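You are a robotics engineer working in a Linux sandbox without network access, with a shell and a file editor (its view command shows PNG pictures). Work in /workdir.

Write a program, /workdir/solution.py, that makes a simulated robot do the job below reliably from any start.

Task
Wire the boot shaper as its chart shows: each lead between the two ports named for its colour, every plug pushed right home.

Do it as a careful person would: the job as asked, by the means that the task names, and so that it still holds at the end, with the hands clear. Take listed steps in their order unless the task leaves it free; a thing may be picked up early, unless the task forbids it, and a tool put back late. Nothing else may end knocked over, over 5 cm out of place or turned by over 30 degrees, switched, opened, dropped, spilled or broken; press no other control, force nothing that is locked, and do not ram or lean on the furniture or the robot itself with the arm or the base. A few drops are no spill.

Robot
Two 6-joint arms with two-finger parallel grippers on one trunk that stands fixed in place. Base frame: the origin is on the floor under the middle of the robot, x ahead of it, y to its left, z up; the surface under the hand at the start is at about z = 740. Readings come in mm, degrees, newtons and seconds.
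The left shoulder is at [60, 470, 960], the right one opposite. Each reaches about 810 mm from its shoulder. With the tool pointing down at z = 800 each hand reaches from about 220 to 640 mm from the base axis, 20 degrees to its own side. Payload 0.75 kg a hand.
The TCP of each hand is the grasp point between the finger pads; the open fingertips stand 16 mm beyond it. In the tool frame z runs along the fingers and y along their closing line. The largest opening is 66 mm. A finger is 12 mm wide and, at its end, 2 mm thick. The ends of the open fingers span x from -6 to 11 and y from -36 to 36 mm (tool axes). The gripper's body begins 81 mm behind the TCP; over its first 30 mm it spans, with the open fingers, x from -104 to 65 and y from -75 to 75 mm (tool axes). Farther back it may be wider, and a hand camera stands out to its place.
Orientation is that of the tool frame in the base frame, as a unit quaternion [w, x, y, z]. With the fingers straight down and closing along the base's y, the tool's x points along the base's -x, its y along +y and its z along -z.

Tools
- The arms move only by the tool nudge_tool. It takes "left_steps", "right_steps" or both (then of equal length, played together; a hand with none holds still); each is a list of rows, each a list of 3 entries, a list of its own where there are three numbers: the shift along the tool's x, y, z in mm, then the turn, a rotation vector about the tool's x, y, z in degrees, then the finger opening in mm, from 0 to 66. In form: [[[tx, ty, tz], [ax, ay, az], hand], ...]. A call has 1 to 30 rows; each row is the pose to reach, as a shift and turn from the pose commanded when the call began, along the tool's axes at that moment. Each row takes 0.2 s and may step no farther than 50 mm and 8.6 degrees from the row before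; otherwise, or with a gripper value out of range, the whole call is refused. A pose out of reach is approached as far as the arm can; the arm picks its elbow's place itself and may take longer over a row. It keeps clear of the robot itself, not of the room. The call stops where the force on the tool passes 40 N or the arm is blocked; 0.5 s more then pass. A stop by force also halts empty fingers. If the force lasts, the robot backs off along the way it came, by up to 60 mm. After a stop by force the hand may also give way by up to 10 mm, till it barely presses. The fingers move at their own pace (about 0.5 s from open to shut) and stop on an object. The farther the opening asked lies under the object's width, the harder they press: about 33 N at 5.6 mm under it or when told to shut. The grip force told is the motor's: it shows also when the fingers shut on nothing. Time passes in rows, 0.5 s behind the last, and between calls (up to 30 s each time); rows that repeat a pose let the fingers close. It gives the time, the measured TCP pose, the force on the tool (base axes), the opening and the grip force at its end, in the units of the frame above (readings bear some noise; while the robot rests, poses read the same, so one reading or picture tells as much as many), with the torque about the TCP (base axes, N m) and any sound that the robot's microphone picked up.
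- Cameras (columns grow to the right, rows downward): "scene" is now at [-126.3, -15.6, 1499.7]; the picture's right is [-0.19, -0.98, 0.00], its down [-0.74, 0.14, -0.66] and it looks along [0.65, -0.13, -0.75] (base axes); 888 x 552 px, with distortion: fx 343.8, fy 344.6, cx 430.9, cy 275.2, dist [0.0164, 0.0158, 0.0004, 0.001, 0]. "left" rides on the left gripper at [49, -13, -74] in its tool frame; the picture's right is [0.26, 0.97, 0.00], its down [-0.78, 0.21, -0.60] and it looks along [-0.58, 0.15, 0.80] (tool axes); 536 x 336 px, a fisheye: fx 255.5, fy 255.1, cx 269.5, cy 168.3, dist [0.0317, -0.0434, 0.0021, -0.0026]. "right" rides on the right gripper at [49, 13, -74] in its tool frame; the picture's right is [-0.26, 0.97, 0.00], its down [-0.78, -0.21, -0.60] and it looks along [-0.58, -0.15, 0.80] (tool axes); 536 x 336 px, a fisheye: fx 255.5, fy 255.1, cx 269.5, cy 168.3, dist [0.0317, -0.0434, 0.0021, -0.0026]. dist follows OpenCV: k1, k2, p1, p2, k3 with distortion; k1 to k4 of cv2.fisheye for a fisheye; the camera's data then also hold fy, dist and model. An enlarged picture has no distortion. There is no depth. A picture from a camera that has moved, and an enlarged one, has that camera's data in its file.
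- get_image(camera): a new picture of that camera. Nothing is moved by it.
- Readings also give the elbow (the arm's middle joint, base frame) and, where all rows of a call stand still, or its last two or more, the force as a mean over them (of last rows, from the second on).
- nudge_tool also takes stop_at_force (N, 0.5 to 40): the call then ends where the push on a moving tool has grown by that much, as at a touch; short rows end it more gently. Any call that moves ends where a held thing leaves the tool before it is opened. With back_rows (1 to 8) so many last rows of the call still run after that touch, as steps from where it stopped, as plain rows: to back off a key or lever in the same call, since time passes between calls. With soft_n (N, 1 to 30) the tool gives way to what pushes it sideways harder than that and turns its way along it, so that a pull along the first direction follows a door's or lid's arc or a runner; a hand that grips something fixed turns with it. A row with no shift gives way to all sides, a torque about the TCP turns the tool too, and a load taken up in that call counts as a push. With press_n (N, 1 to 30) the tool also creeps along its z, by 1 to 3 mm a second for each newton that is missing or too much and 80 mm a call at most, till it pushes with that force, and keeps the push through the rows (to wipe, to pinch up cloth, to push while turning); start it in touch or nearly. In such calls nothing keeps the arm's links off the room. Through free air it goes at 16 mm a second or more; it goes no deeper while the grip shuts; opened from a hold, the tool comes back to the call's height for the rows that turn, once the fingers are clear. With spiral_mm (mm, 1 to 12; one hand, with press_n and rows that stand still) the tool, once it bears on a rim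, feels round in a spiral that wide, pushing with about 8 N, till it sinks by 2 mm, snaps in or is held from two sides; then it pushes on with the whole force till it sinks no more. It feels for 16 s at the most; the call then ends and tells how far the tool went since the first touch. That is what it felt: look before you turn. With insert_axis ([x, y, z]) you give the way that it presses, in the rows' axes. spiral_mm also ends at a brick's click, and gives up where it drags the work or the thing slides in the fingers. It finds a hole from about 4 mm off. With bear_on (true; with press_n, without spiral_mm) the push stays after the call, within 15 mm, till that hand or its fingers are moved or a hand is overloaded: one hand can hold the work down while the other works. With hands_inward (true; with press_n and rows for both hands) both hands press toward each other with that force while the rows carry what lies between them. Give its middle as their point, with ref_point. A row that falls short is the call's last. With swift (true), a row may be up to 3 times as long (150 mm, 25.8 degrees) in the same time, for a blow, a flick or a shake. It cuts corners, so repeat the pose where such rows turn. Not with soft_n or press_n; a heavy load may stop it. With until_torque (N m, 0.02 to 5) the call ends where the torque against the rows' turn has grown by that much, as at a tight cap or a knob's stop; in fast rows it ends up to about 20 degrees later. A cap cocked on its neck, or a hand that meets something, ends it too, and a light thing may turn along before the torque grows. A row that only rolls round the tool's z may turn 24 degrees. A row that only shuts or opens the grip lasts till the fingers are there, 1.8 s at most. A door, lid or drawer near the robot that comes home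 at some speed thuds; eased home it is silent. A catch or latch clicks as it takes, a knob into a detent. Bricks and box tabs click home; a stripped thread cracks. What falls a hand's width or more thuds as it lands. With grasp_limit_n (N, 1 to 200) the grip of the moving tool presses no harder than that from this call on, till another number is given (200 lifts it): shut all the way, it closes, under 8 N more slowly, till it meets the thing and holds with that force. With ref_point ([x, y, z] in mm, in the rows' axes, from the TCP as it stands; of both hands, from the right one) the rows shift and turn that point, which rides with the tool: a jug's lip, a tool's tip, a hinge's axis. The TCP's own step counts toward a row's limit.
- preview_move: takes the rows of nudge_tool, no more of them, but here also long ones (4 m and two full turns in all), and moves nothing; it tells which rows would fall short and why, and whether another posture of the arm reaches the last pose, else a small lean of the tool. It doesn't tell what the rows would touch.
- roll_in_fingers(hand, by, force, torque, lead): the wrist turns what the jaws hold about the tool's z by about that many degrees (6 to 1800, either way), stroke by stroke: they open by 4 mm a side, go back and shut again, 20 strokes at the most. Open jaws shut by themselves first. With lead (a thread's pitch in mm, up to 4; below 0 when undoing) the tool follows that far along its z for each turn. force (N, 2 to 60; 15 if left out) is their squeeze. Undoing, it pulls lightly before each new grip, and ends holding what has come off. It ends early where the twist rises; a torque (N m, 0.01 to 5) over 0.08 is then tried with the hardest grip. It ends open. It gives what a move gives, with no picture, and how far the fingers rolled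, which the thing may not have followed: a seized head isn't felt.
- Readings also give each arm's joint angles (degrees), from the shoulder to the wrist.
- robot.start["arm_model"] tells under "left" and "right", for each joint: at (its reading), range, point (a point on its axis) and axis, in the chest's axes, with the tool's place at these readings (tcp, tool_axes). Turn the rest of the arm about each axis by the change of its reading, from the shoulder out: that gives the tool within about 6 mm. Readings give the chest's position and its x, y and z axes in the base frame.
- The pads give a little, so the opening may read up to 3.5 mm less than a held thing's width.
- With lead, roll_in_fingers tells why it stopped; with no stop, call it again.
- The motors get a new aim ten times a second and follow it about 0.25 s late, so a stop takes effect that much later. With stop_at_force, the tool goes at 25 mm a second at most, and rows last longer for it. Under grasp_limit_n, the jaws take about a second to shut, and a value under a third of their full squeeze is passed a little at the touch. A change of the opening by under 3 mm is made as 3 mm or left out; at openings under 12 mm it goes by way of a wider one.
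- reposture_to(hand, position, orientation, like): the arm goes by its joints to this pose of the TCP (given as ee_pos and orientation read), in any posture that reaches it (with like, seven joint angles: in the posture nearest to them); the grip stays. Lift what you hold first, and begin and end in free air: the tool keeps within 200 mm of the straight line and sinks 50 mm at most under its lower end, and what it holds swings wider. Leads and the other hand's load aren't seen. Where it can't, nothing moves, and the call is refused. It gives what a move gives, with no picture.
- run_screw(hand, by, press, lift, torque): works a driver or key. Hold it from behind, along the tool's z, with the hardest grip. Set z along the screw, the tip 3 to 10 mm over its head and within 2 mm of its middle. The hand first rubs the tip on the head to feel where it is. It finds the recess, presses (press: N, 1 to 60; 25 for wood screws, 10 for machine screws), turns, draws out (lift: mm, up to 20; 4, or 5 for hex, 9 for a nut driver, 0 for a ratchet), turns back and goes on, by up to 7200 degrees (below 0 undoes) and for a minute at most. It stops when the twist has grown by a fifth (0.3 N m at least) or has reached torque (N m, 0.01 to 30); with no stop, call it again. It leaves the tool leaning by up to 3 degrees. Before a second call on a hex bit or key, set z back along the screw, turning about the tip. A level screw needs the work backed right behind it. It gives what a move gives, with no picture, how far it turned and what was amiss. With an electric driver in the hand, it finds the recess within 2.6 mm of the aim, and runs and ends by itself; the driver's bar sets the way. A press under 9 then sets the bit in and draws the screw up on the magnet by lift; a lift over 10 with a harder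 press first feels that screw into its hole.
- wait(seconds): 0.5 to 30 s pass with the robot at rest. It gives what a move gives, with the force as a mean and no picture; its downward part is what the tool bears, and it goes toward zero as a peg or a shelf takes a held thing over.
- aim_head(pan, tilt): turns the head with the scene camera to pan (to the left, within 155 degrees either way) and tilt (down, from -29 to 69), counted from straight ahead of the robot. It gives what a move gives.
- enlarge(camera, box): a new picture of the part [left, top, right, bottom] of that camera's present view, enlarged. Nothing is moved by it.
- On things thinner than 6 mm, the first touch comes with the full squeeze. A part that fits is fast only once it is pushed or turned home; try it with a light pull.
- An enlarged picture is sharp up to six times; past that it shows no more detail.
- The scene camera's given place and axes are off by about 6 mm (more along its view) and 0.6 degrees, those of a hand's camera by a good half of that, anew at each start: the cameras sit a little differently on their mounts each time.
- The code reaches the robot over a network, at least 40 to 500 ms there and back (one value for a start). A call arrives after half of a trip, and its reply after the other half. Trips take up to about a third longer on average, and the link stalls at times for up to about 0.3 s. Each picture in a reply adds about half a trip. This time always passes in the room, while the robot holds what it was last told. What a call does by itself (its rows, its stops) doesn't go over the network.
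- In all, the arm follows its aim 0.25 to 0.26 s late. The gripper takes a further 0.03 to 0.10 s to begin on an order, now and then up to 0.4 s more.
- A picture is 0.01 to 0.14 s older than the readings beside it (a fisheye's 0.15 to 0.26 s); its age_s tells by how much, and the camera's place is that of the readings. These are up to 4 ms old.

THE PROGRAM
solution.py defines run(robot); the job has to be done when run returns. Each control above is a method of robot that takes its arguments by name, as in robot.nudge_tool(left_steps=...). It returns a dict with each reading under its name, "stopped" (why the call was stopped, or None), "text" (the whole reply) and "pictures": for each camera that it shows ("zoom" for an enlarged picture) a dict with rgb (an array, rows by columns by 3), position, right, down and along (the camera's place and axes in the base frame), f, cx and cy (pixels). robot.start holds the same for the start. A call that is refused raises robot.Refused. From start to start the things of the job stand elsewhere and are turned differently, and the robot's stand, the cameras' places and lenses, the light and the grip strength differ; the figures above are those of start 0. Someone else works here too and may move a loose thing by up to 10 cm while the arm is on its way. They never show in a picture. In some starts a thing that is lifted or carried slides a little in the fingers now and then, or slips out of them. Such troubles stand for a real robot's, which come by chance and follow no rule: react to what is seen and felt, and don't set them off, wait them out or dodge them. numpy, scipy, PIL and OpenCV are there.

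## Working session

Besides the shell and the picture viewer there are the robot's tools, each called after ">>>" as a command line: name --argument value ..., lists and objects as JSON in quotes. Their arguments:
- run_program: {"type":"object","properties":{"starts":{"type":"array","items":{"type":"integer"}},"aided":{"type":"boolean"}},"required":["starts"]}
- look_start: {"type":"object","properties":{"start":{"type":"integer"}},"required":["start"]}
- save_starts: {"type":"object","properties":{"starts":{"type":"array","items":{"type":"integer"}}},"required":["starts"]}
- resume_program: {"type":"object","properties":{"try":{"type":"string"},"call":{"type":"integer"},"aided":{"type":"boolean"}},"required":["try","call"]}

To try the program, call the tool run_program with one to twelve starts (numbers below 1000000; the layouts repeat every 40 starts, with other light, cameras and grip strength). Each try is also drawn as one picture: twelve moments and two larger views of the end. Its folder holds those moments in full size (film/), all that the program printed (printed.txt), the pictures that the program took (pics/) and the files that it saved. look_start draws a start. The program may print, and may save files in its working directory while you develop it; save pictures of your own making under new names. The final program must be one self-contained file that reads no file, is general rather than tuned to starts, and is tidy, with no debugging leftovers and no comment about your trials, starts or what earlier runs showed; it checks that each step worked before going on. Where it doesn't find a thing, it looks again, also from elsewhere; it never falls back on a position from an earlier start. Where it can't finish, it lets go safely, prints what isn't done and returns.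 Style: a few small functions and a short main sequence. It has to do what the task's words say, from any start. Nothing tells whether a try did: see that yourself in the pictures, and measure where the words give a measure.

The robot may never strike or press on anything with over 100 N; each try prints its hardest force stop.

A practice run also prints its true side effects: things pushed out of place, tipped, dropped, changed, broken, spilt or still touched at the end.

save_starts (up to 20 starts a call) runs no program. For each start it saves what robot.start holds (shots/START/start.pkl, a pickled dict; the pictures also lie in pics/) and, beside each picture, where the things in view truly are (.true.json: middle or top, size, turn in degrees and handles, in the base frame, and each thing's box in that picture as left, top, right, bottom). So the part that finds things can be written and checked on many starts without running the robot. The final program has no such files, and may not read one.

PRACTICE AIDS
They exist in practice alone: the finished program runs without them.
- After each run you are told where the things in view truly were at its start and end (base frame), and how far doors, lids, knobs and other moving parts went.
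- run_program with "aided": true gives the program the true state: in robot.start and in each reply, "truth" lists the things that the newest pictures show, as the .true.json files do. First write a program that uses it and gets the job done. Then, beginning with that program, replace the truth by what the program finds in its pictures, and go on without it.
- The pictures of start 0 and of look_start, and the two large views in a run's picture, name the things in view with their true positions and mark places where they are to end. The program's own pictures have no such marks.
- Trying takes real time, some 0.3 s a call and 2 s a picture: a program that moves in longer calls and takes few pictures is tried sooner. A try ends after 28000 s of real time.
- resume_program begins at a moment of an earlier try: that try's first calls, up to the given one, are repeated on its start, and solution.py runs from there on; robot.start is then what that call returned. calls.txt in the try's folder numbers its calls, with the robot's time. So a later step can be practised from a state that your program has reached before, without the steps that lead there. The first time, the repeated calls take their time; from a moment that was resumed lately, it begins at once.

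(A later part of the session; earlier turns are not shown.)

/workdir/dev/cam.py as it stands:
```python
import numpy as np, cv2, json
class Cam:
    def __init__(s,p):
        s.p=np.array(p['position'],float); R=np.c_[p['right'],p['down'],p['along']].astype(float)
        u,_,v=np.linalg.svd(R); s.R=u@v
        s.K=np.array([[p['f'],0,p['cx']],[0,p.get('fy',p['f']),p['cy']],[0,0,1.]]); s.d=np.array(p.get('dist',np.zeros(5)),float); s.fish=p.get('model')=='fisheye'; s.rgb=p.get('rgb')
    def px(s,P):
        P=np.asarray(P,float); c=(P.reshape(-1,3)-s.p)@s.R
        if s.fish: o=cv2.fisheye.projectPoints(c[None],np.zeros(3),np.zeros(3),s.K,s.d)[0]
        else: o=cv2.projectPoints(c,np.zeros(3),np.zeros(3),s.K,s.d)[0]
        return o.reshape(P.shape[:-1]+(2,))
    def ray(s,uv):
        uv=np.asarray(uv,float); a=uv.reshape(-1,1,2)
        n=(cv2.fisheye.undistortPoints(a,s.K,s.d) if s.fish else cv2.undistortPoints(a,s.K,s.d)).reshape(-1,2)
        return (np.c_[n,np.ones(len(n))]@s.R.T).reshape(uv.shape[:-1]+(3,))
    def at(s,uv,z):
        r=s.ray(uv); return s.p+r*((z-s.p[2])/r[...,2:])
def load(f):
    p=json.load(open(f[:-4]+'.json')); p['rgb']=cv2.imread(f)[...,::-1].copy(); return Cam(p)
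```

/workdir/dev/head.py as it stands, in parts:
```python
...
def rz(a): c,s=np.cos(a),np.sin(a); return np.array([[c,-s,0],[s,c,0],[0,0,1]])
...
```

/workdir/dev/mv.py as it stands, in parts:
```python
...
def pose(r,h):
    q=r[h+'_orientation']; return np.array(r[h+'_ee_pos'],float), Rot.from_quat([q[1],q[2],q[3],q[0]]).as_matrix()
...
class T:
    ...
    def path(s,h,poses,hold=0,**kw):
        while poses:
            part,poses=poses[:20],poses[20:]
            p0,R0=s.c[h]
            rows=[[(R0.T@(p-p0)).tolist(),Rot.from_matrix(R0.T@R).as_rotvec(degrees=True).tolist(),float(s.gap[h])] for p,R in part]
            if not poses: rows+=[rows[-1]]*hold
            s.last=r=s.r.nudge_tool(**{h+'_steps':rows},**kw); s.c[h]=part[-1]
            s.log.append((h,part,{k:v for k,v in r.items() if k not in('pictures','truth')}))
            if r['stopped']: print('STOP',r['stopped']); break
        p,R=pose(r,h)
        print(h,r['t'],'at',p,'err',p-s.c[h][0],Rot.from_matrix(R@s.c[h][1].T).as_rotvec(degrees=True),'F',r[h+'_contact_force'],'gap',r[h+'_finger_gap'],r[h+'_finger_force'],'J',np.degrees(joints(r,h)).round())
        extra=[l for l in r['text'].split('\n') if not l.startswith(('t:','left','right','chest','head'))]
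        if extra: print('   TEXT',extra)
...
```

View /workdir/tmp/a.png

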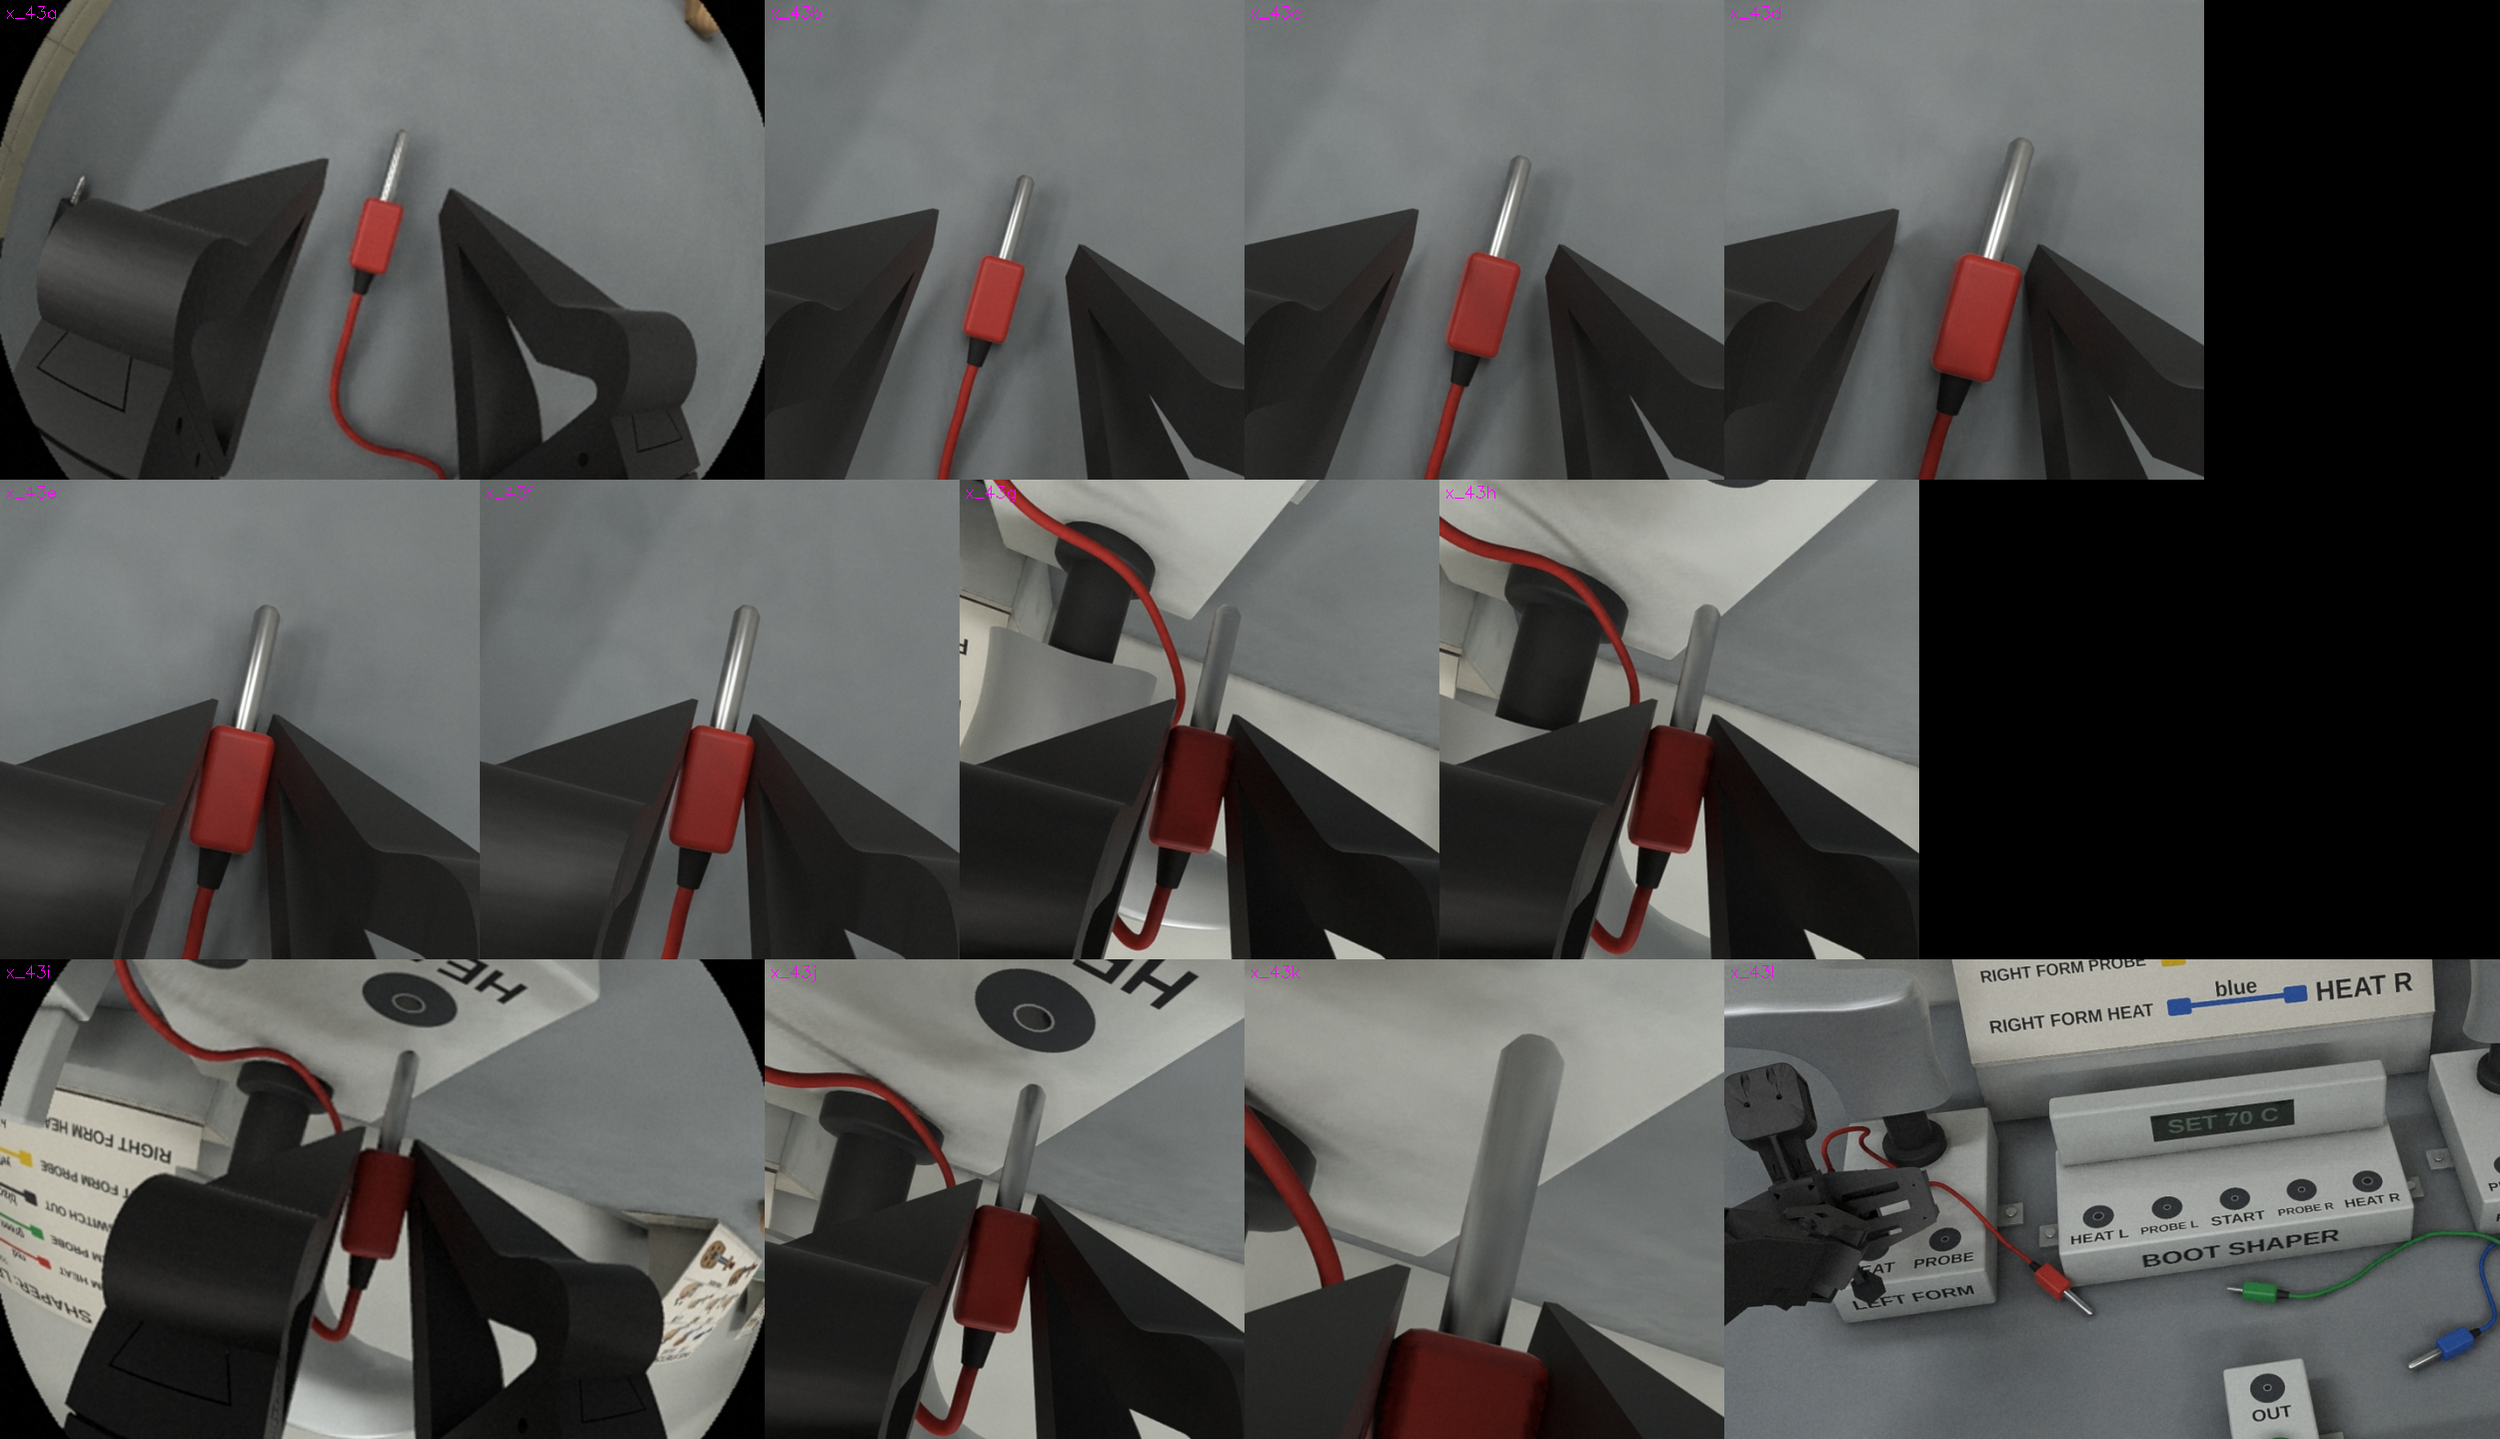

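View /workdir/tmp/b.png

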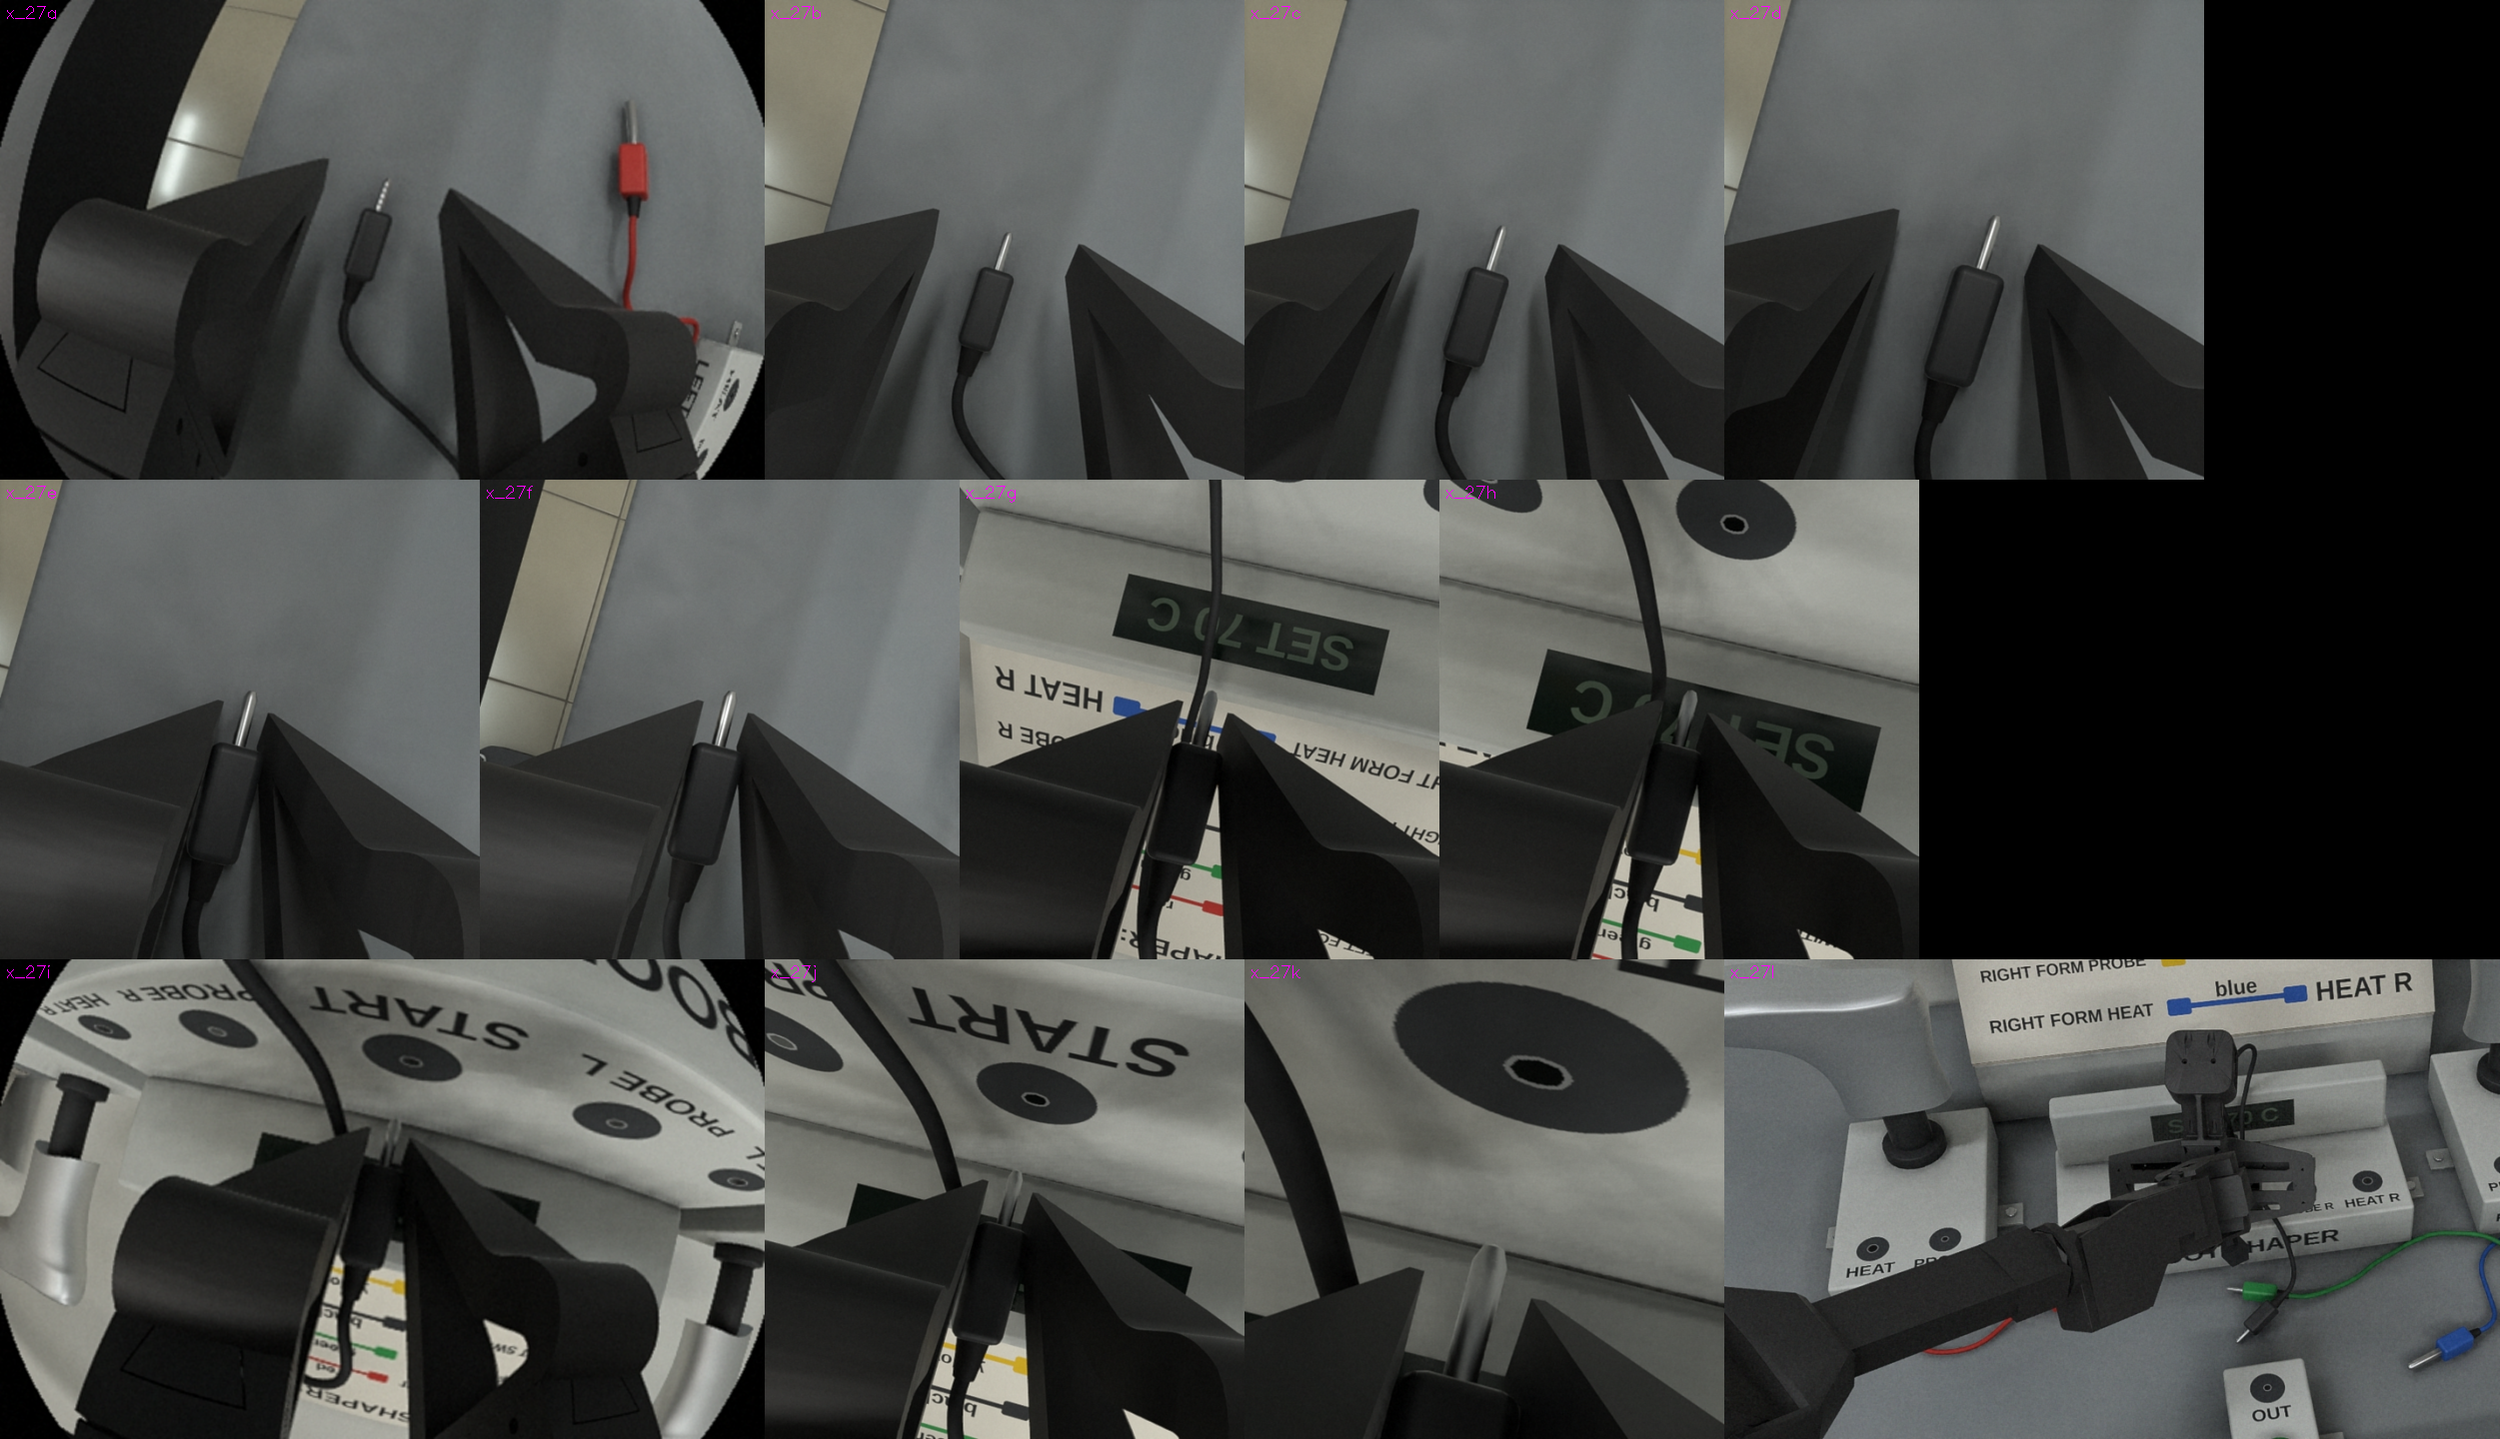

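```bash
cd /workdir && cat > dev/t2.py <<'E'
import sys,pickle; sys.path.insert(0,'dev')
from cam import *; from kin import *
from scipy import ndimage as ni
np.set_printoptions(precision=1,suppress=True,linewidth=200)
P=np.array([[-3,293],[-3,237],[0,113],[0,56.6],[0,0],[0,-56.6],[0,-113],[-3,-237],[-3,-293],[-190,0]])
def ortho(c,x0,x1,y0,y1,z,s):
    X,Y=np.meshgrid(np.arange(x0,x1,s),np.arange(y0,y1,s),indexing='ij')
    uv=c.px(np.dstack([X,Y,np.full(X.shape,z)])).astype(np.float32)
    return cv2.remap(c.rgb,uv[...,0],uv[...,1],cv2.INTER_CUBIC).astype(np.float32)
out={}
for s in range(40):
    c=load(f'shots/{s}/pics/000_scene.png'); S=1.5
    g=np.log(ortho(c,200,800,-550,650,781,S).mean(2)+8)
    inner=ni.gaussian_filter(g,3)
    ring=np.sort([ni.shift(ni.gaussian_filter(g,1.3),(13*np.cos(a),13*np.sin(a)),order=1) for a in np.arange(8)*np.pi/4],axis=0)[2]
    r=np.clip(ring-inner,0,.7)
    best=(0,)
    for a in np.radians(np.arange(-20,20,.5)):
        Q=P@rz(a)[:2,:2].T/S
        sc=sum(np.roll(r,(-int(round(i)),-int(round(j))),(0,1)) for i,j in Q)
        k=np.unravel_index(sc.argmax(),sc.shape)
        if sc[k]>best[0]: best=(sc[k],a,np.array(k),Q)
    sc,a,k,Q=best; o=k*S+[200,-550]; res=[]
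    for q in Q+k:
        i,j=np.round(q).astype(int); w=(ring-inner)[i-6:i+7,j-6:j+7]
        if w.max()>.35:
            m=np.clip(w-.6*w.max(),0,None); cc=np.array(ni.center_of_mass(m))+[i-6,j-6]; res.append('%3.0f,%3.0f'%tuple((cc-q)*S))
        else: res.append('   -   ')
    out[s]=(o,a); print(s,o,'%.1f'%np.degrees(a),'%.1f'%sc,'|'.join(res))
pickle.dump(out,open('tmp/rigs.pkl','wb'))
c=load('runs/004_start0/pics/005_zoom.png')
p=c.at(np.array([(1000,573),(1060,570),(1130,538),(1200,485),(1260,458),(1320,452),(1390,462),(1440,498),(1465,560),(1490,612),(1545,632)])/2,742); print(np.linalg.norm(np.diff(p,axis=0),axis=1).sum())
E
python3 dev/t2.py
```

```text
0 [536. -58.] -2.0 7.0  -5,  1| -4,  0| -2,  0| -1, -0|  1, -0|  2,  0|  3,  0|  5,  1|  6, -0| -1, -5
1 [599.  38.] -0.5 6.9   0,  6|  2,  4|  1,  5|  1,  6|  1,  5|  0,  5|  0,  5|  0, -0|  0,  4| -3,  5
2 [581.   51.5] 1.0 6.2    -   |  3,  2|  1,  0|  2,  5|  2,  5|  1,  5|  0,  5| -1,  3| -3,  2|  1,  6
3 [539.   -8.5] -1.0 7.0  -4, -1| -2, -2| -1, -0|  0, -0|  2, -0|  3, -0|  4, -0|  5,  0|  6, -1|  0, -3
4 [581.   -2.5] 0.5 5.6   2, -2|   -   | -2,  1|   -   | -1, -1| -1,  2| -1,  2| -2,  4| -2,  6|  2,  3
5 [534.5 104. ] -0.5 6.6   4, -3|  4, -3|  5, -2|  4, -2|  5, -1|  5, -1|  3,  5|  6,  4|  1, -4|  5, -3
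6 [587.   54.5] 0.5 4.9   4,  2| -0,  9|  8,  1| -0,  9|  1, -3|  0,  4| -0,  4| -1,  0| -2,  6|  1,  4
7 [605. 113.] 1.0 5.7   4,  4|  3,  2|  2,  0|  2, -1|  1, -2|  0, -4| -1, -4|   -   |  1, -8| -6, -1
8 [546.5 102.5] 0.5 6.9   4,  5|  4,  3|  3,  1|  2, -1|  3, -2|  2, -3|  2, -4|  2, -6|  3, -2| -4, -2
9 [534.5 -44.5] -1.5 7.0  -3, -0| -2, -1| -1, -1|  0,  2|  2, -0|  3,  0|  3,  0|  5,  1|  6,  1|  1, -4
10 [596.  153.5] 1.0 6.6   2, -5|  1, -5|  1, -4|  1, -3|  1, -3| -0, -3| -0, -2| -1, -2| -8,  6| -0, -1
11 [584.   51.5] -1.5 7.0  -4, -2| -2, -3| -0, -1|  0, -1|  2, -1|  3, -1|  4, -0|  1,  4|  6,  1|  2, -5
12 [497.  102.5] -1.5 7.0  -6,  3| -5,  2| -3,  2| -2,  1| -1,  1|  1,  0|  2,  0|  5, -0|  6, -2| -4, -4
13 [494.  95.] -1.5 7.0  -6,  3| -5,  2| -3,  2| -1,  2| -0,  2|  1,  2|  3,  2|  5,  2|  6,  2| -2, -3
14 [536.   57.5] -1.5 7.0  -6,  2| -5,  2| -3,  2| -2,  1| -0,  1|  1,  0|  2,  0|  5, -0|  6, -1| -3, -4
15 [591.5  65. ] -0.5 6.0   4, -1|   -   |  4, -2| -8, -0|  5, -3|  5, -2|  4, -2|  5, -2|  4, -2|  4, -4
16 [536.   48.5] 0.0 7.0  -1, -1|  1, -2|  2,  0|  3,  0|  4,  1|  3,  1|  4,  1|  5,  3|  5,  2|  3, -1
17 [539.  44.] 0.5 6.4   2,  3|  0,  5|  0,  4| -7, -3|  1,  5|  1,  5|  0,  5|  1,  5| -0,  6|  0,  6
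18 [546.5  65. ] -2.0 7.0  -5, -1| -4, -1| -3, -0| -2, -0| -1,  0| -0,  1|  1,  1|  4,  4|  4,  5| -0, -6
19 [479.  50.] -1.5 7.0  -5, -0| -4, -1| -3,  1| -1,  1|  0,  1|  1,  2|  2,  2|  5,  3|  5,  4|  1, -3
20 [527. -49.] -0.5 7.0  -3, -5| -3, -3| -1, -4| -1, -2|  1, -1|  1,  0|  2,  1|  4,  4|  4,  4|  4, -3
21 [483.5  98. ] -0.5 7.0  -4, -0| -4, -1| -2,  1| -1,  1|  1,  2|  1,  2|  2,  2|  5,  3|  5,  2| -0, -1
22 [581.  -50.5] 1.5 6.3   5, -4|  5, -4|  2,  3|   -   |  1, -5| -1, -2| -1, -2| -3, -1| -5, -2|  0,  2
23 [545.   42.5] -0.5 7.0   0,  4| -0,  5|  2,  5|  2,  3|  2,  3|  3,  3|  3,  3|  5,  4|  1, -1|  0,  2
24 [537.5 -53.5] -1.5 7.0  -6, -1| -5, -1| -3,  0| -1,  1|  0,  0|  1,  1|  3,  1|  5,  2|  6,  2|  0, -4
25 [590.   57.5] 0.5 5.1   0, -7|   -   |  1, -4|   -   |  1, -5| -0, -5|  0, -5| -1, -9| -1, -0|  0, -5
26 [584.   -2.5] 0.0 6.3  -2, -3| -3, -1| -1,  1|  1, -1|  1,  2|  1,  3|  1,  4|  3,  5|  1,  5|  2,  1
27 [545.    0.5] -1.5 7.0  -4,  5| -3,  4| -1,  4| -0,  3|  1,  3|  2,  3|  3,  3|  5,  3|  5,  2| -1, -2
28 [596.   -5.5] 0.0 5.6   3, -1|  2, -1| -3, -1|   -   |  1, -2|  0, -2| -1,  2| -1, -3|   -   | -1, -0
29 [485.   42.5] -1.5 7.0  -3,  4| -2,  4| -1,  4| -0,  4|  1,  4|  1,  4|  2,  4|  4,  4|  5,  4| -0,  0
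30 [536.  56.] -1.5 5.7  -6,  1|   -   | -4,  0| -6, -7| -3, -1| -2, -1| -1, -2|  1, -3|  1,  3| -5, -5
31 [546.5 -53.5] -1.0 7.0  -0,  5|  0,  4|  1,  4|  0,  3|  3,  3|  3,  3|  3,  2|  4,  2|  5,  1| -1,  0
32 [491.   45.5] -1.0 7.0  -6,  1| -5,  1| -4,  3| -2,  3| -0,  3|  0,  3|  2,  3|  5,  3|  5,  3| -1, -1
33 [599.   51.5] -1.0 7.0  -1,  5|  0,  4|  1,  4|  3,  3|  4,  2|  4,  1|  5,  1|  5, -2|  6, -2| -1, -2
34 [542. -37.] -1.5 7.0  -5,  2| -4,  1| -2,  1| -1,  0|  1,  0|  2, -0|  3, -0|  5,  0|  5, -1| -1, -5
35 [483.5 161. ] -0.5 7.0  -4,  1| -3,  0| -2,  1| -0,  1|  1,  1|  1,  1|  3,  2|  5,  2|  5,  2|  0, -2
36 [489.5  57.5] -1.5 7.0  -2,  3| -2,  2| -1,  2|  1,  2|  2,  2|  2,  2|  3,  2|  5,  3|  5,  3|  1, -3
37 [479.  53.] -1.5 7.0  -5,  2| -4,  1| -3,  2| -1,  2|  0,  2|  1,  3|  2,  3|  4,  4|  5,  4|  1, -2
38 [542.  144.5] 1.0 6.7   0, -4| -0, -4| -2, -2| -2, -1| -3, -1| -3, -0| -4,  0| -5,  1| -3,  0| -4,  2
39 [530.  41.] 1.0 7.0   3, -6|  3, -5|  1, -2|  0, -1|  0,  0| -0,  1| -1,  3| -2,  5| -3,  6|  3,  3
311.269003638928
```

```bash
cd /workdir && cat > dev/t3.py <<'E'
import sys,pickle; sys.path.insert(0,'dev')
from cam import *; from base import pose
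r=pickle.load(open('runs/005_start1/sidez.pkl','rb')); c=Cam(r['pictures']['zoom']); p,R=pose(r,'left')
X,Z=np.meshgrid(np.arange(-140,100,.4),np.arange(-260,60,.4))
uv=c.px(p+X[...,None]*R[:,0]+Z[...,None]*R[:,2]).astype(np.float32)
im=cv2.remap(c.rgb,uv[...,0],uv[...,1],cv2.INTER_CUBIC)[...,::-1]; im=(255*(im/255.)**.6).astype(np.uint8)
for x in range(-140,100,20): cv2.line(im,(int((x+140)/.4),0),(int((x+140)/.4),800),(0,255,0),1); cv2.putText(im,str(x),(int((x+140)/.4),12),0,.4,(0,0,255))
for z in range(-260,60,20): cv2.line(im,(0,int((z+260)/.4)),(600,int((z+260)/.4)),(0,255,0),1); cv2.putText(im,str(z),(0,int((z+260)/.4)),0,.4,(0,0,255))
# front view of the right hand from the scene camera
r=pickle.load(open('shots/3/start.pkl','rb')); c=Cam(r['pictures']['scene']); p,R=pose(r,'right')
Y,Z=np.meshgrid(np.arange(-120,120,.4),np.arange(-260,60,.4))
uv=c.px(p+Y[...,None]*R[:,1]+Z[...,None]*R[:,2]).astype(np.float32)
i2=cv2.remap(c.rgb,uv[...,0],uv[...,1],cv2.INTER_CUBIC)[...,::-1]; i2=(255*(i2/255.)**.6).astype(np.uint8)
for x in range(-120,120,20): cv2.line(i2,(int((x+120)/.4),0),(int((x+120)/.4),800),(0,255,0),1); cv2.putText(i2,str(x),(int((x+120)/.4),12),0,.4,(0,0,255))
for z in range(-260,60,20): cv2.line(i2,(0,int((z+260)/.4)),(600,int((z+260)/.4)),(0,255,0),1)
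c=load('runs/005_start0/pics/238_zoom.png')
Y,Z=np.meshgrid(np.arange(500,-500,-1.25),np.arange(400,-100,-1.25))
uv=c.px(np.dstack([np.full(Y.shape,535+106.),Y-58,Z+740])).astype(np.float32)
i3=cv2.remap(c.rgb,uv[...,0],uv[...,1],cv2.INTER_CUBIC)[...,::-1].copy()
for y in range(-500,500,100): cv2.line(i3,(int((500-y)/1.25),0),(int((500-y)/1.25),400),(0,255,0),1); cv2.putText(i3,str(y),(int((500-y)/1.25),12),0,.4,(0,0,255))
for z in range(0,400,50): cv2.line(i3,(0,int((400-z)/1.25)),(800,int((400-z)/1.25)),(0,255,0),1); cv2.putText(i3,str(z),(0,int((400-z)/1.25)),0,.4,(0,0,255))
c=load('runs/006_start0/pics/'+sorted(f for f in __import__('os').listdir('runs/006_start0/pics') if f.endswith('left.png'))[3])
i4=cv2.resize(c.rgb[...,::-1],(638,400)); i4=np.pad(i4,((0,0),(0,162),(0,0)))
for z,col in((833,(0,0,255)),(813,(0,255,0)),(793,(255,0,0))):
  for x in (150,170,190):
    for q in c.px([[x,y,z] for y in range(200,500,6)])*638/536: cv2.circle(i4,tuple(int(v) for v in q),1,col,-1)
cv2.imwrite('tmp/a.png',np.hstack([im,i2,np.vstack([i3,i4])]))
for s in (19,12,36,2):
    c=load(f'shots/{s}/pics/000_scene.png'); u=int(c.px([200,0,833])[0]); col=c.rgb[:,u-3:u+4].mean((1,2)); v0=int(c.px([190,0,833])[1]); g=np.diff(col[v0-25:v0+25]); v=v0-25+g.argmin()+.5
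    print(s,c.at([u,v],833).round(),c.at([u,v],740).round())
E
python3 dev/t3.py
```

```text
Traceback (most recent call last):
  File "/workdir/dev/t3.py", line 3, in <module>
    r=pickle.load(open('runs/005_start1/sidez.pkl','rb')); c=Cam(r['pictures']['zoom']); p,R=pose(r,'left')
                                                                                             ~~~~^^^^^^^^^^
  File "/workdir/dev/base.py", line 7, in pose
    q=r[h+'_orientation']; return np.array(r[h+'_ee_pos'],float), Rot.from_quat([q[1],q[2],q[3],q[0]]).as_matrix()
      ~^^^^^^^^^^^^^^^^^^
KeyError: 'left_orientation'
```

View /workdir/tmp/a.png

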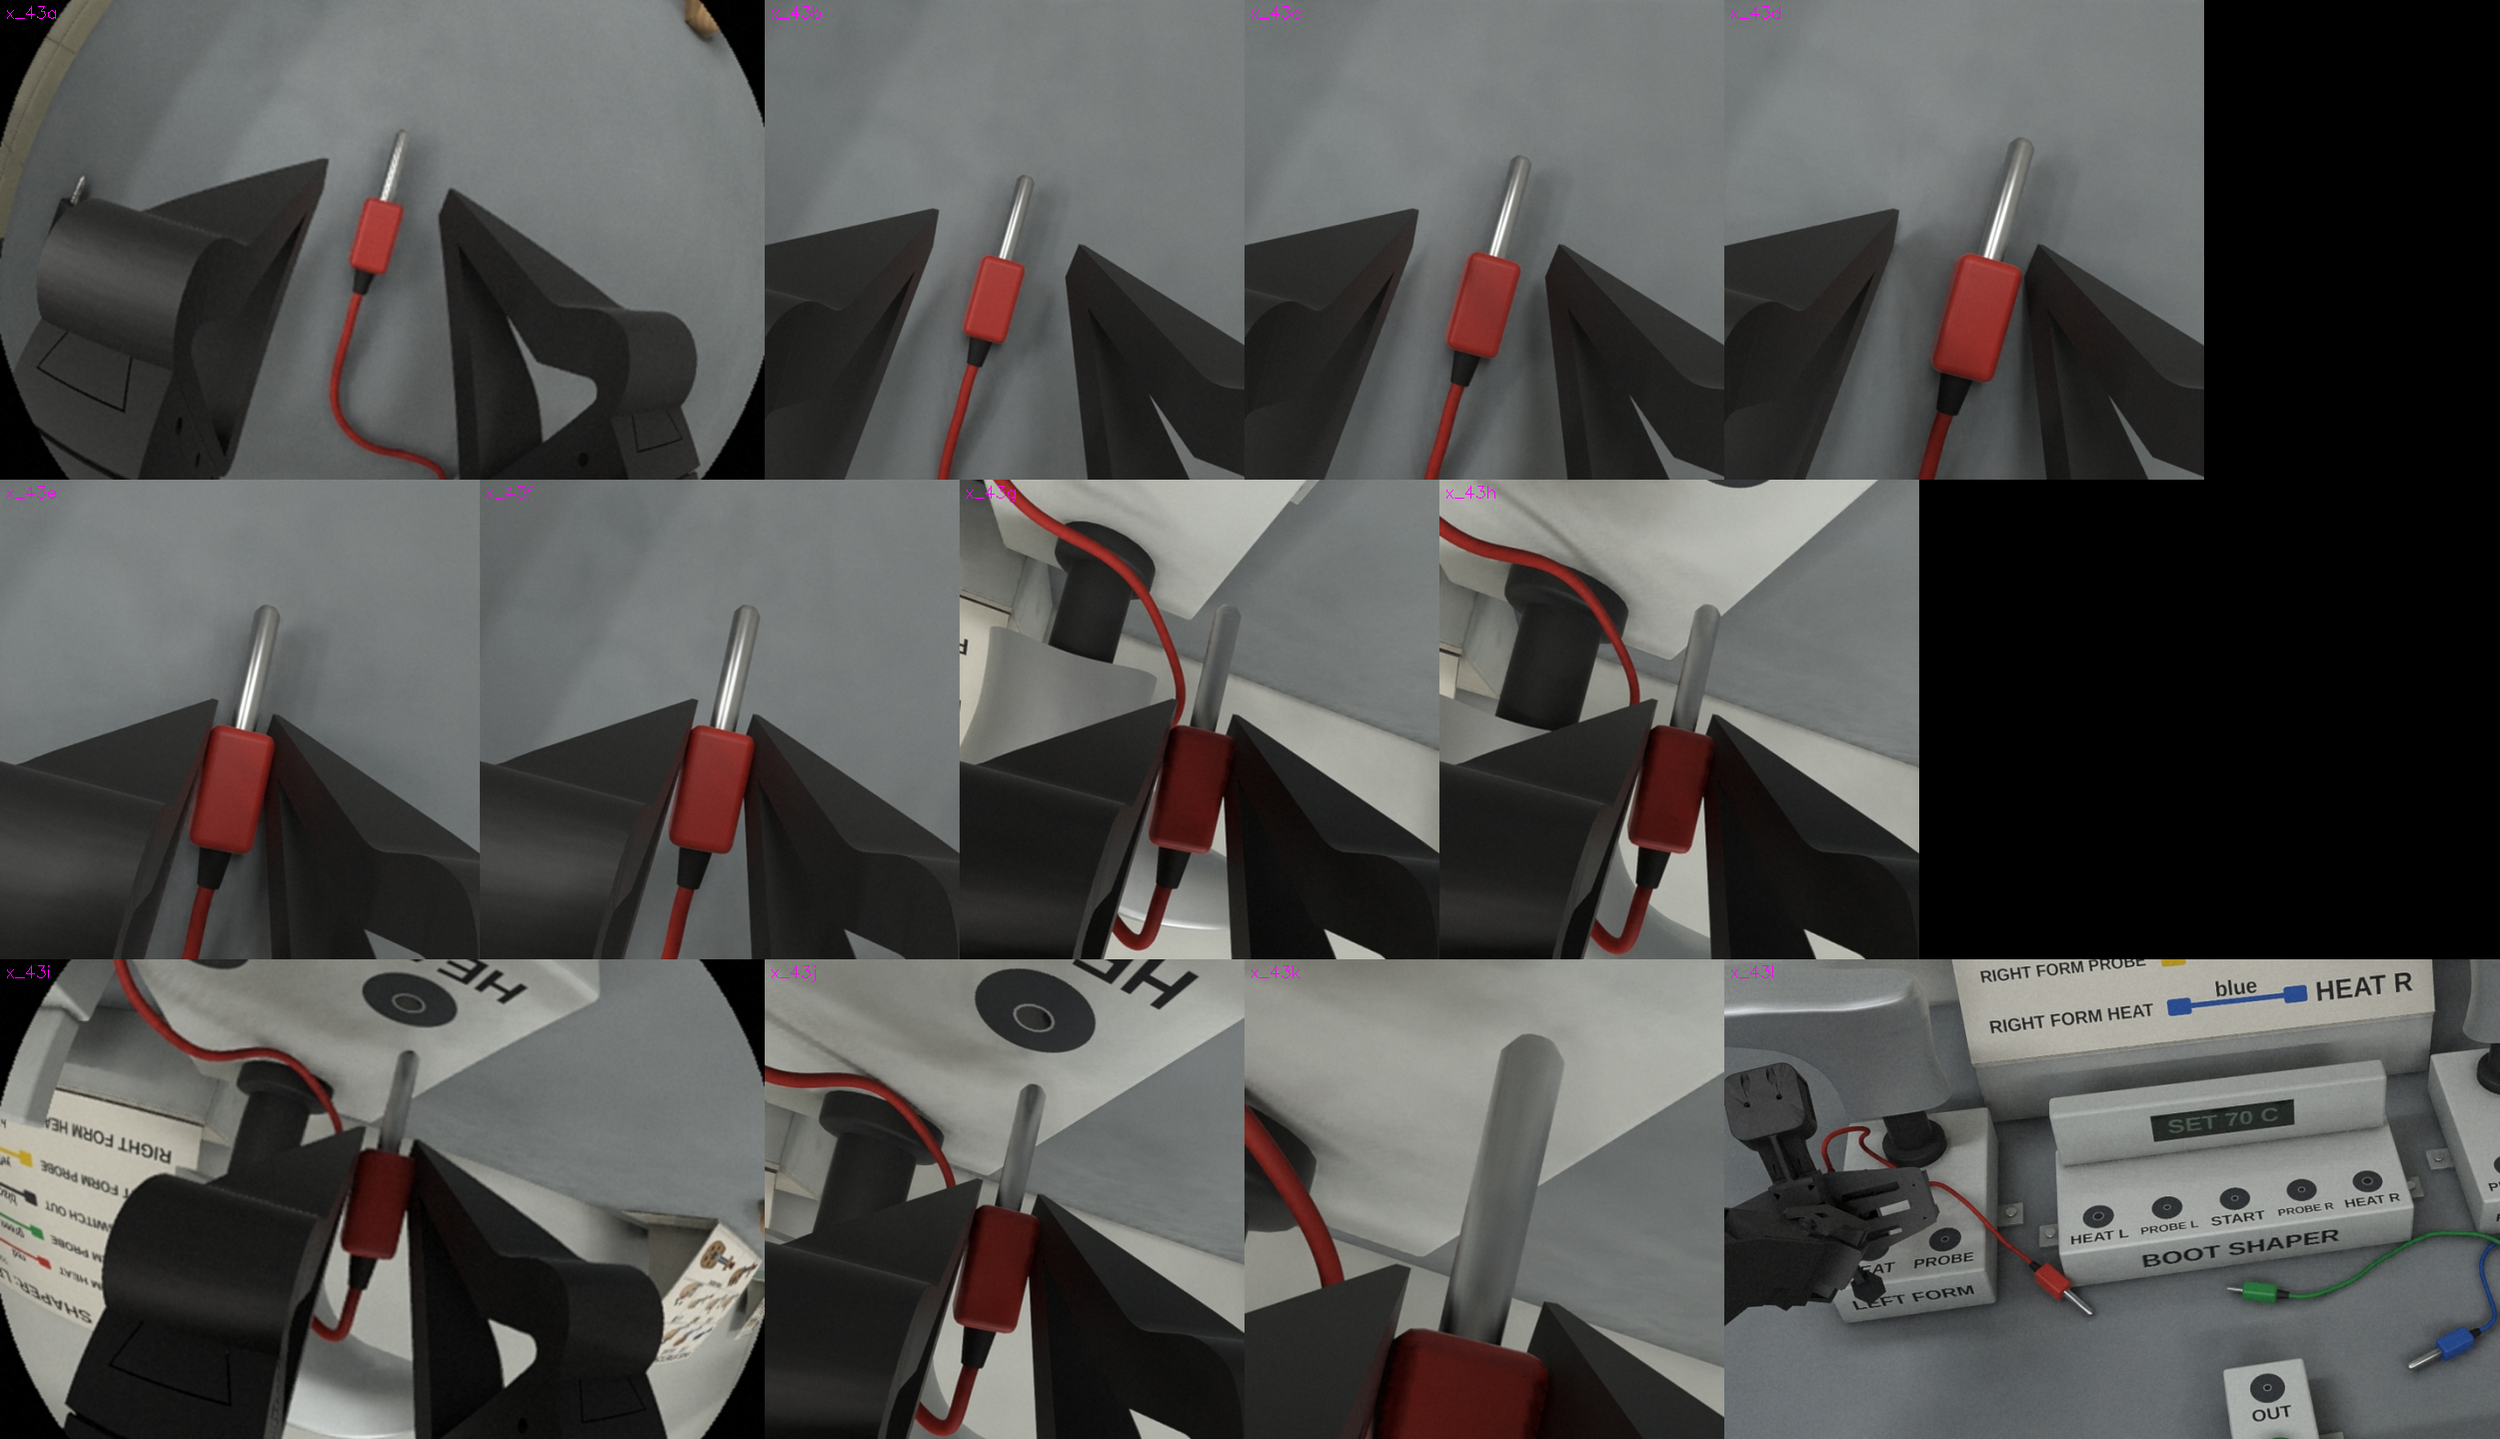

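```bash
cd /workdir && sed -i "3s/p,R=pose(r,'left')/p=np.array([380,120,897.]); from base import DOWN as R/" dev/t3.py && rm tmp/a.png && python3 dev/t3.py
```

```text
19 [171.  -2. 833.] [216.  -4. 740.]
12 [182.  -0. 833.] [228.  -1. 740.]
36 [181.  -1. 833.] [227.  -3. 740.]
2 [198.   1. 833.] [242.   0. 740.]
```

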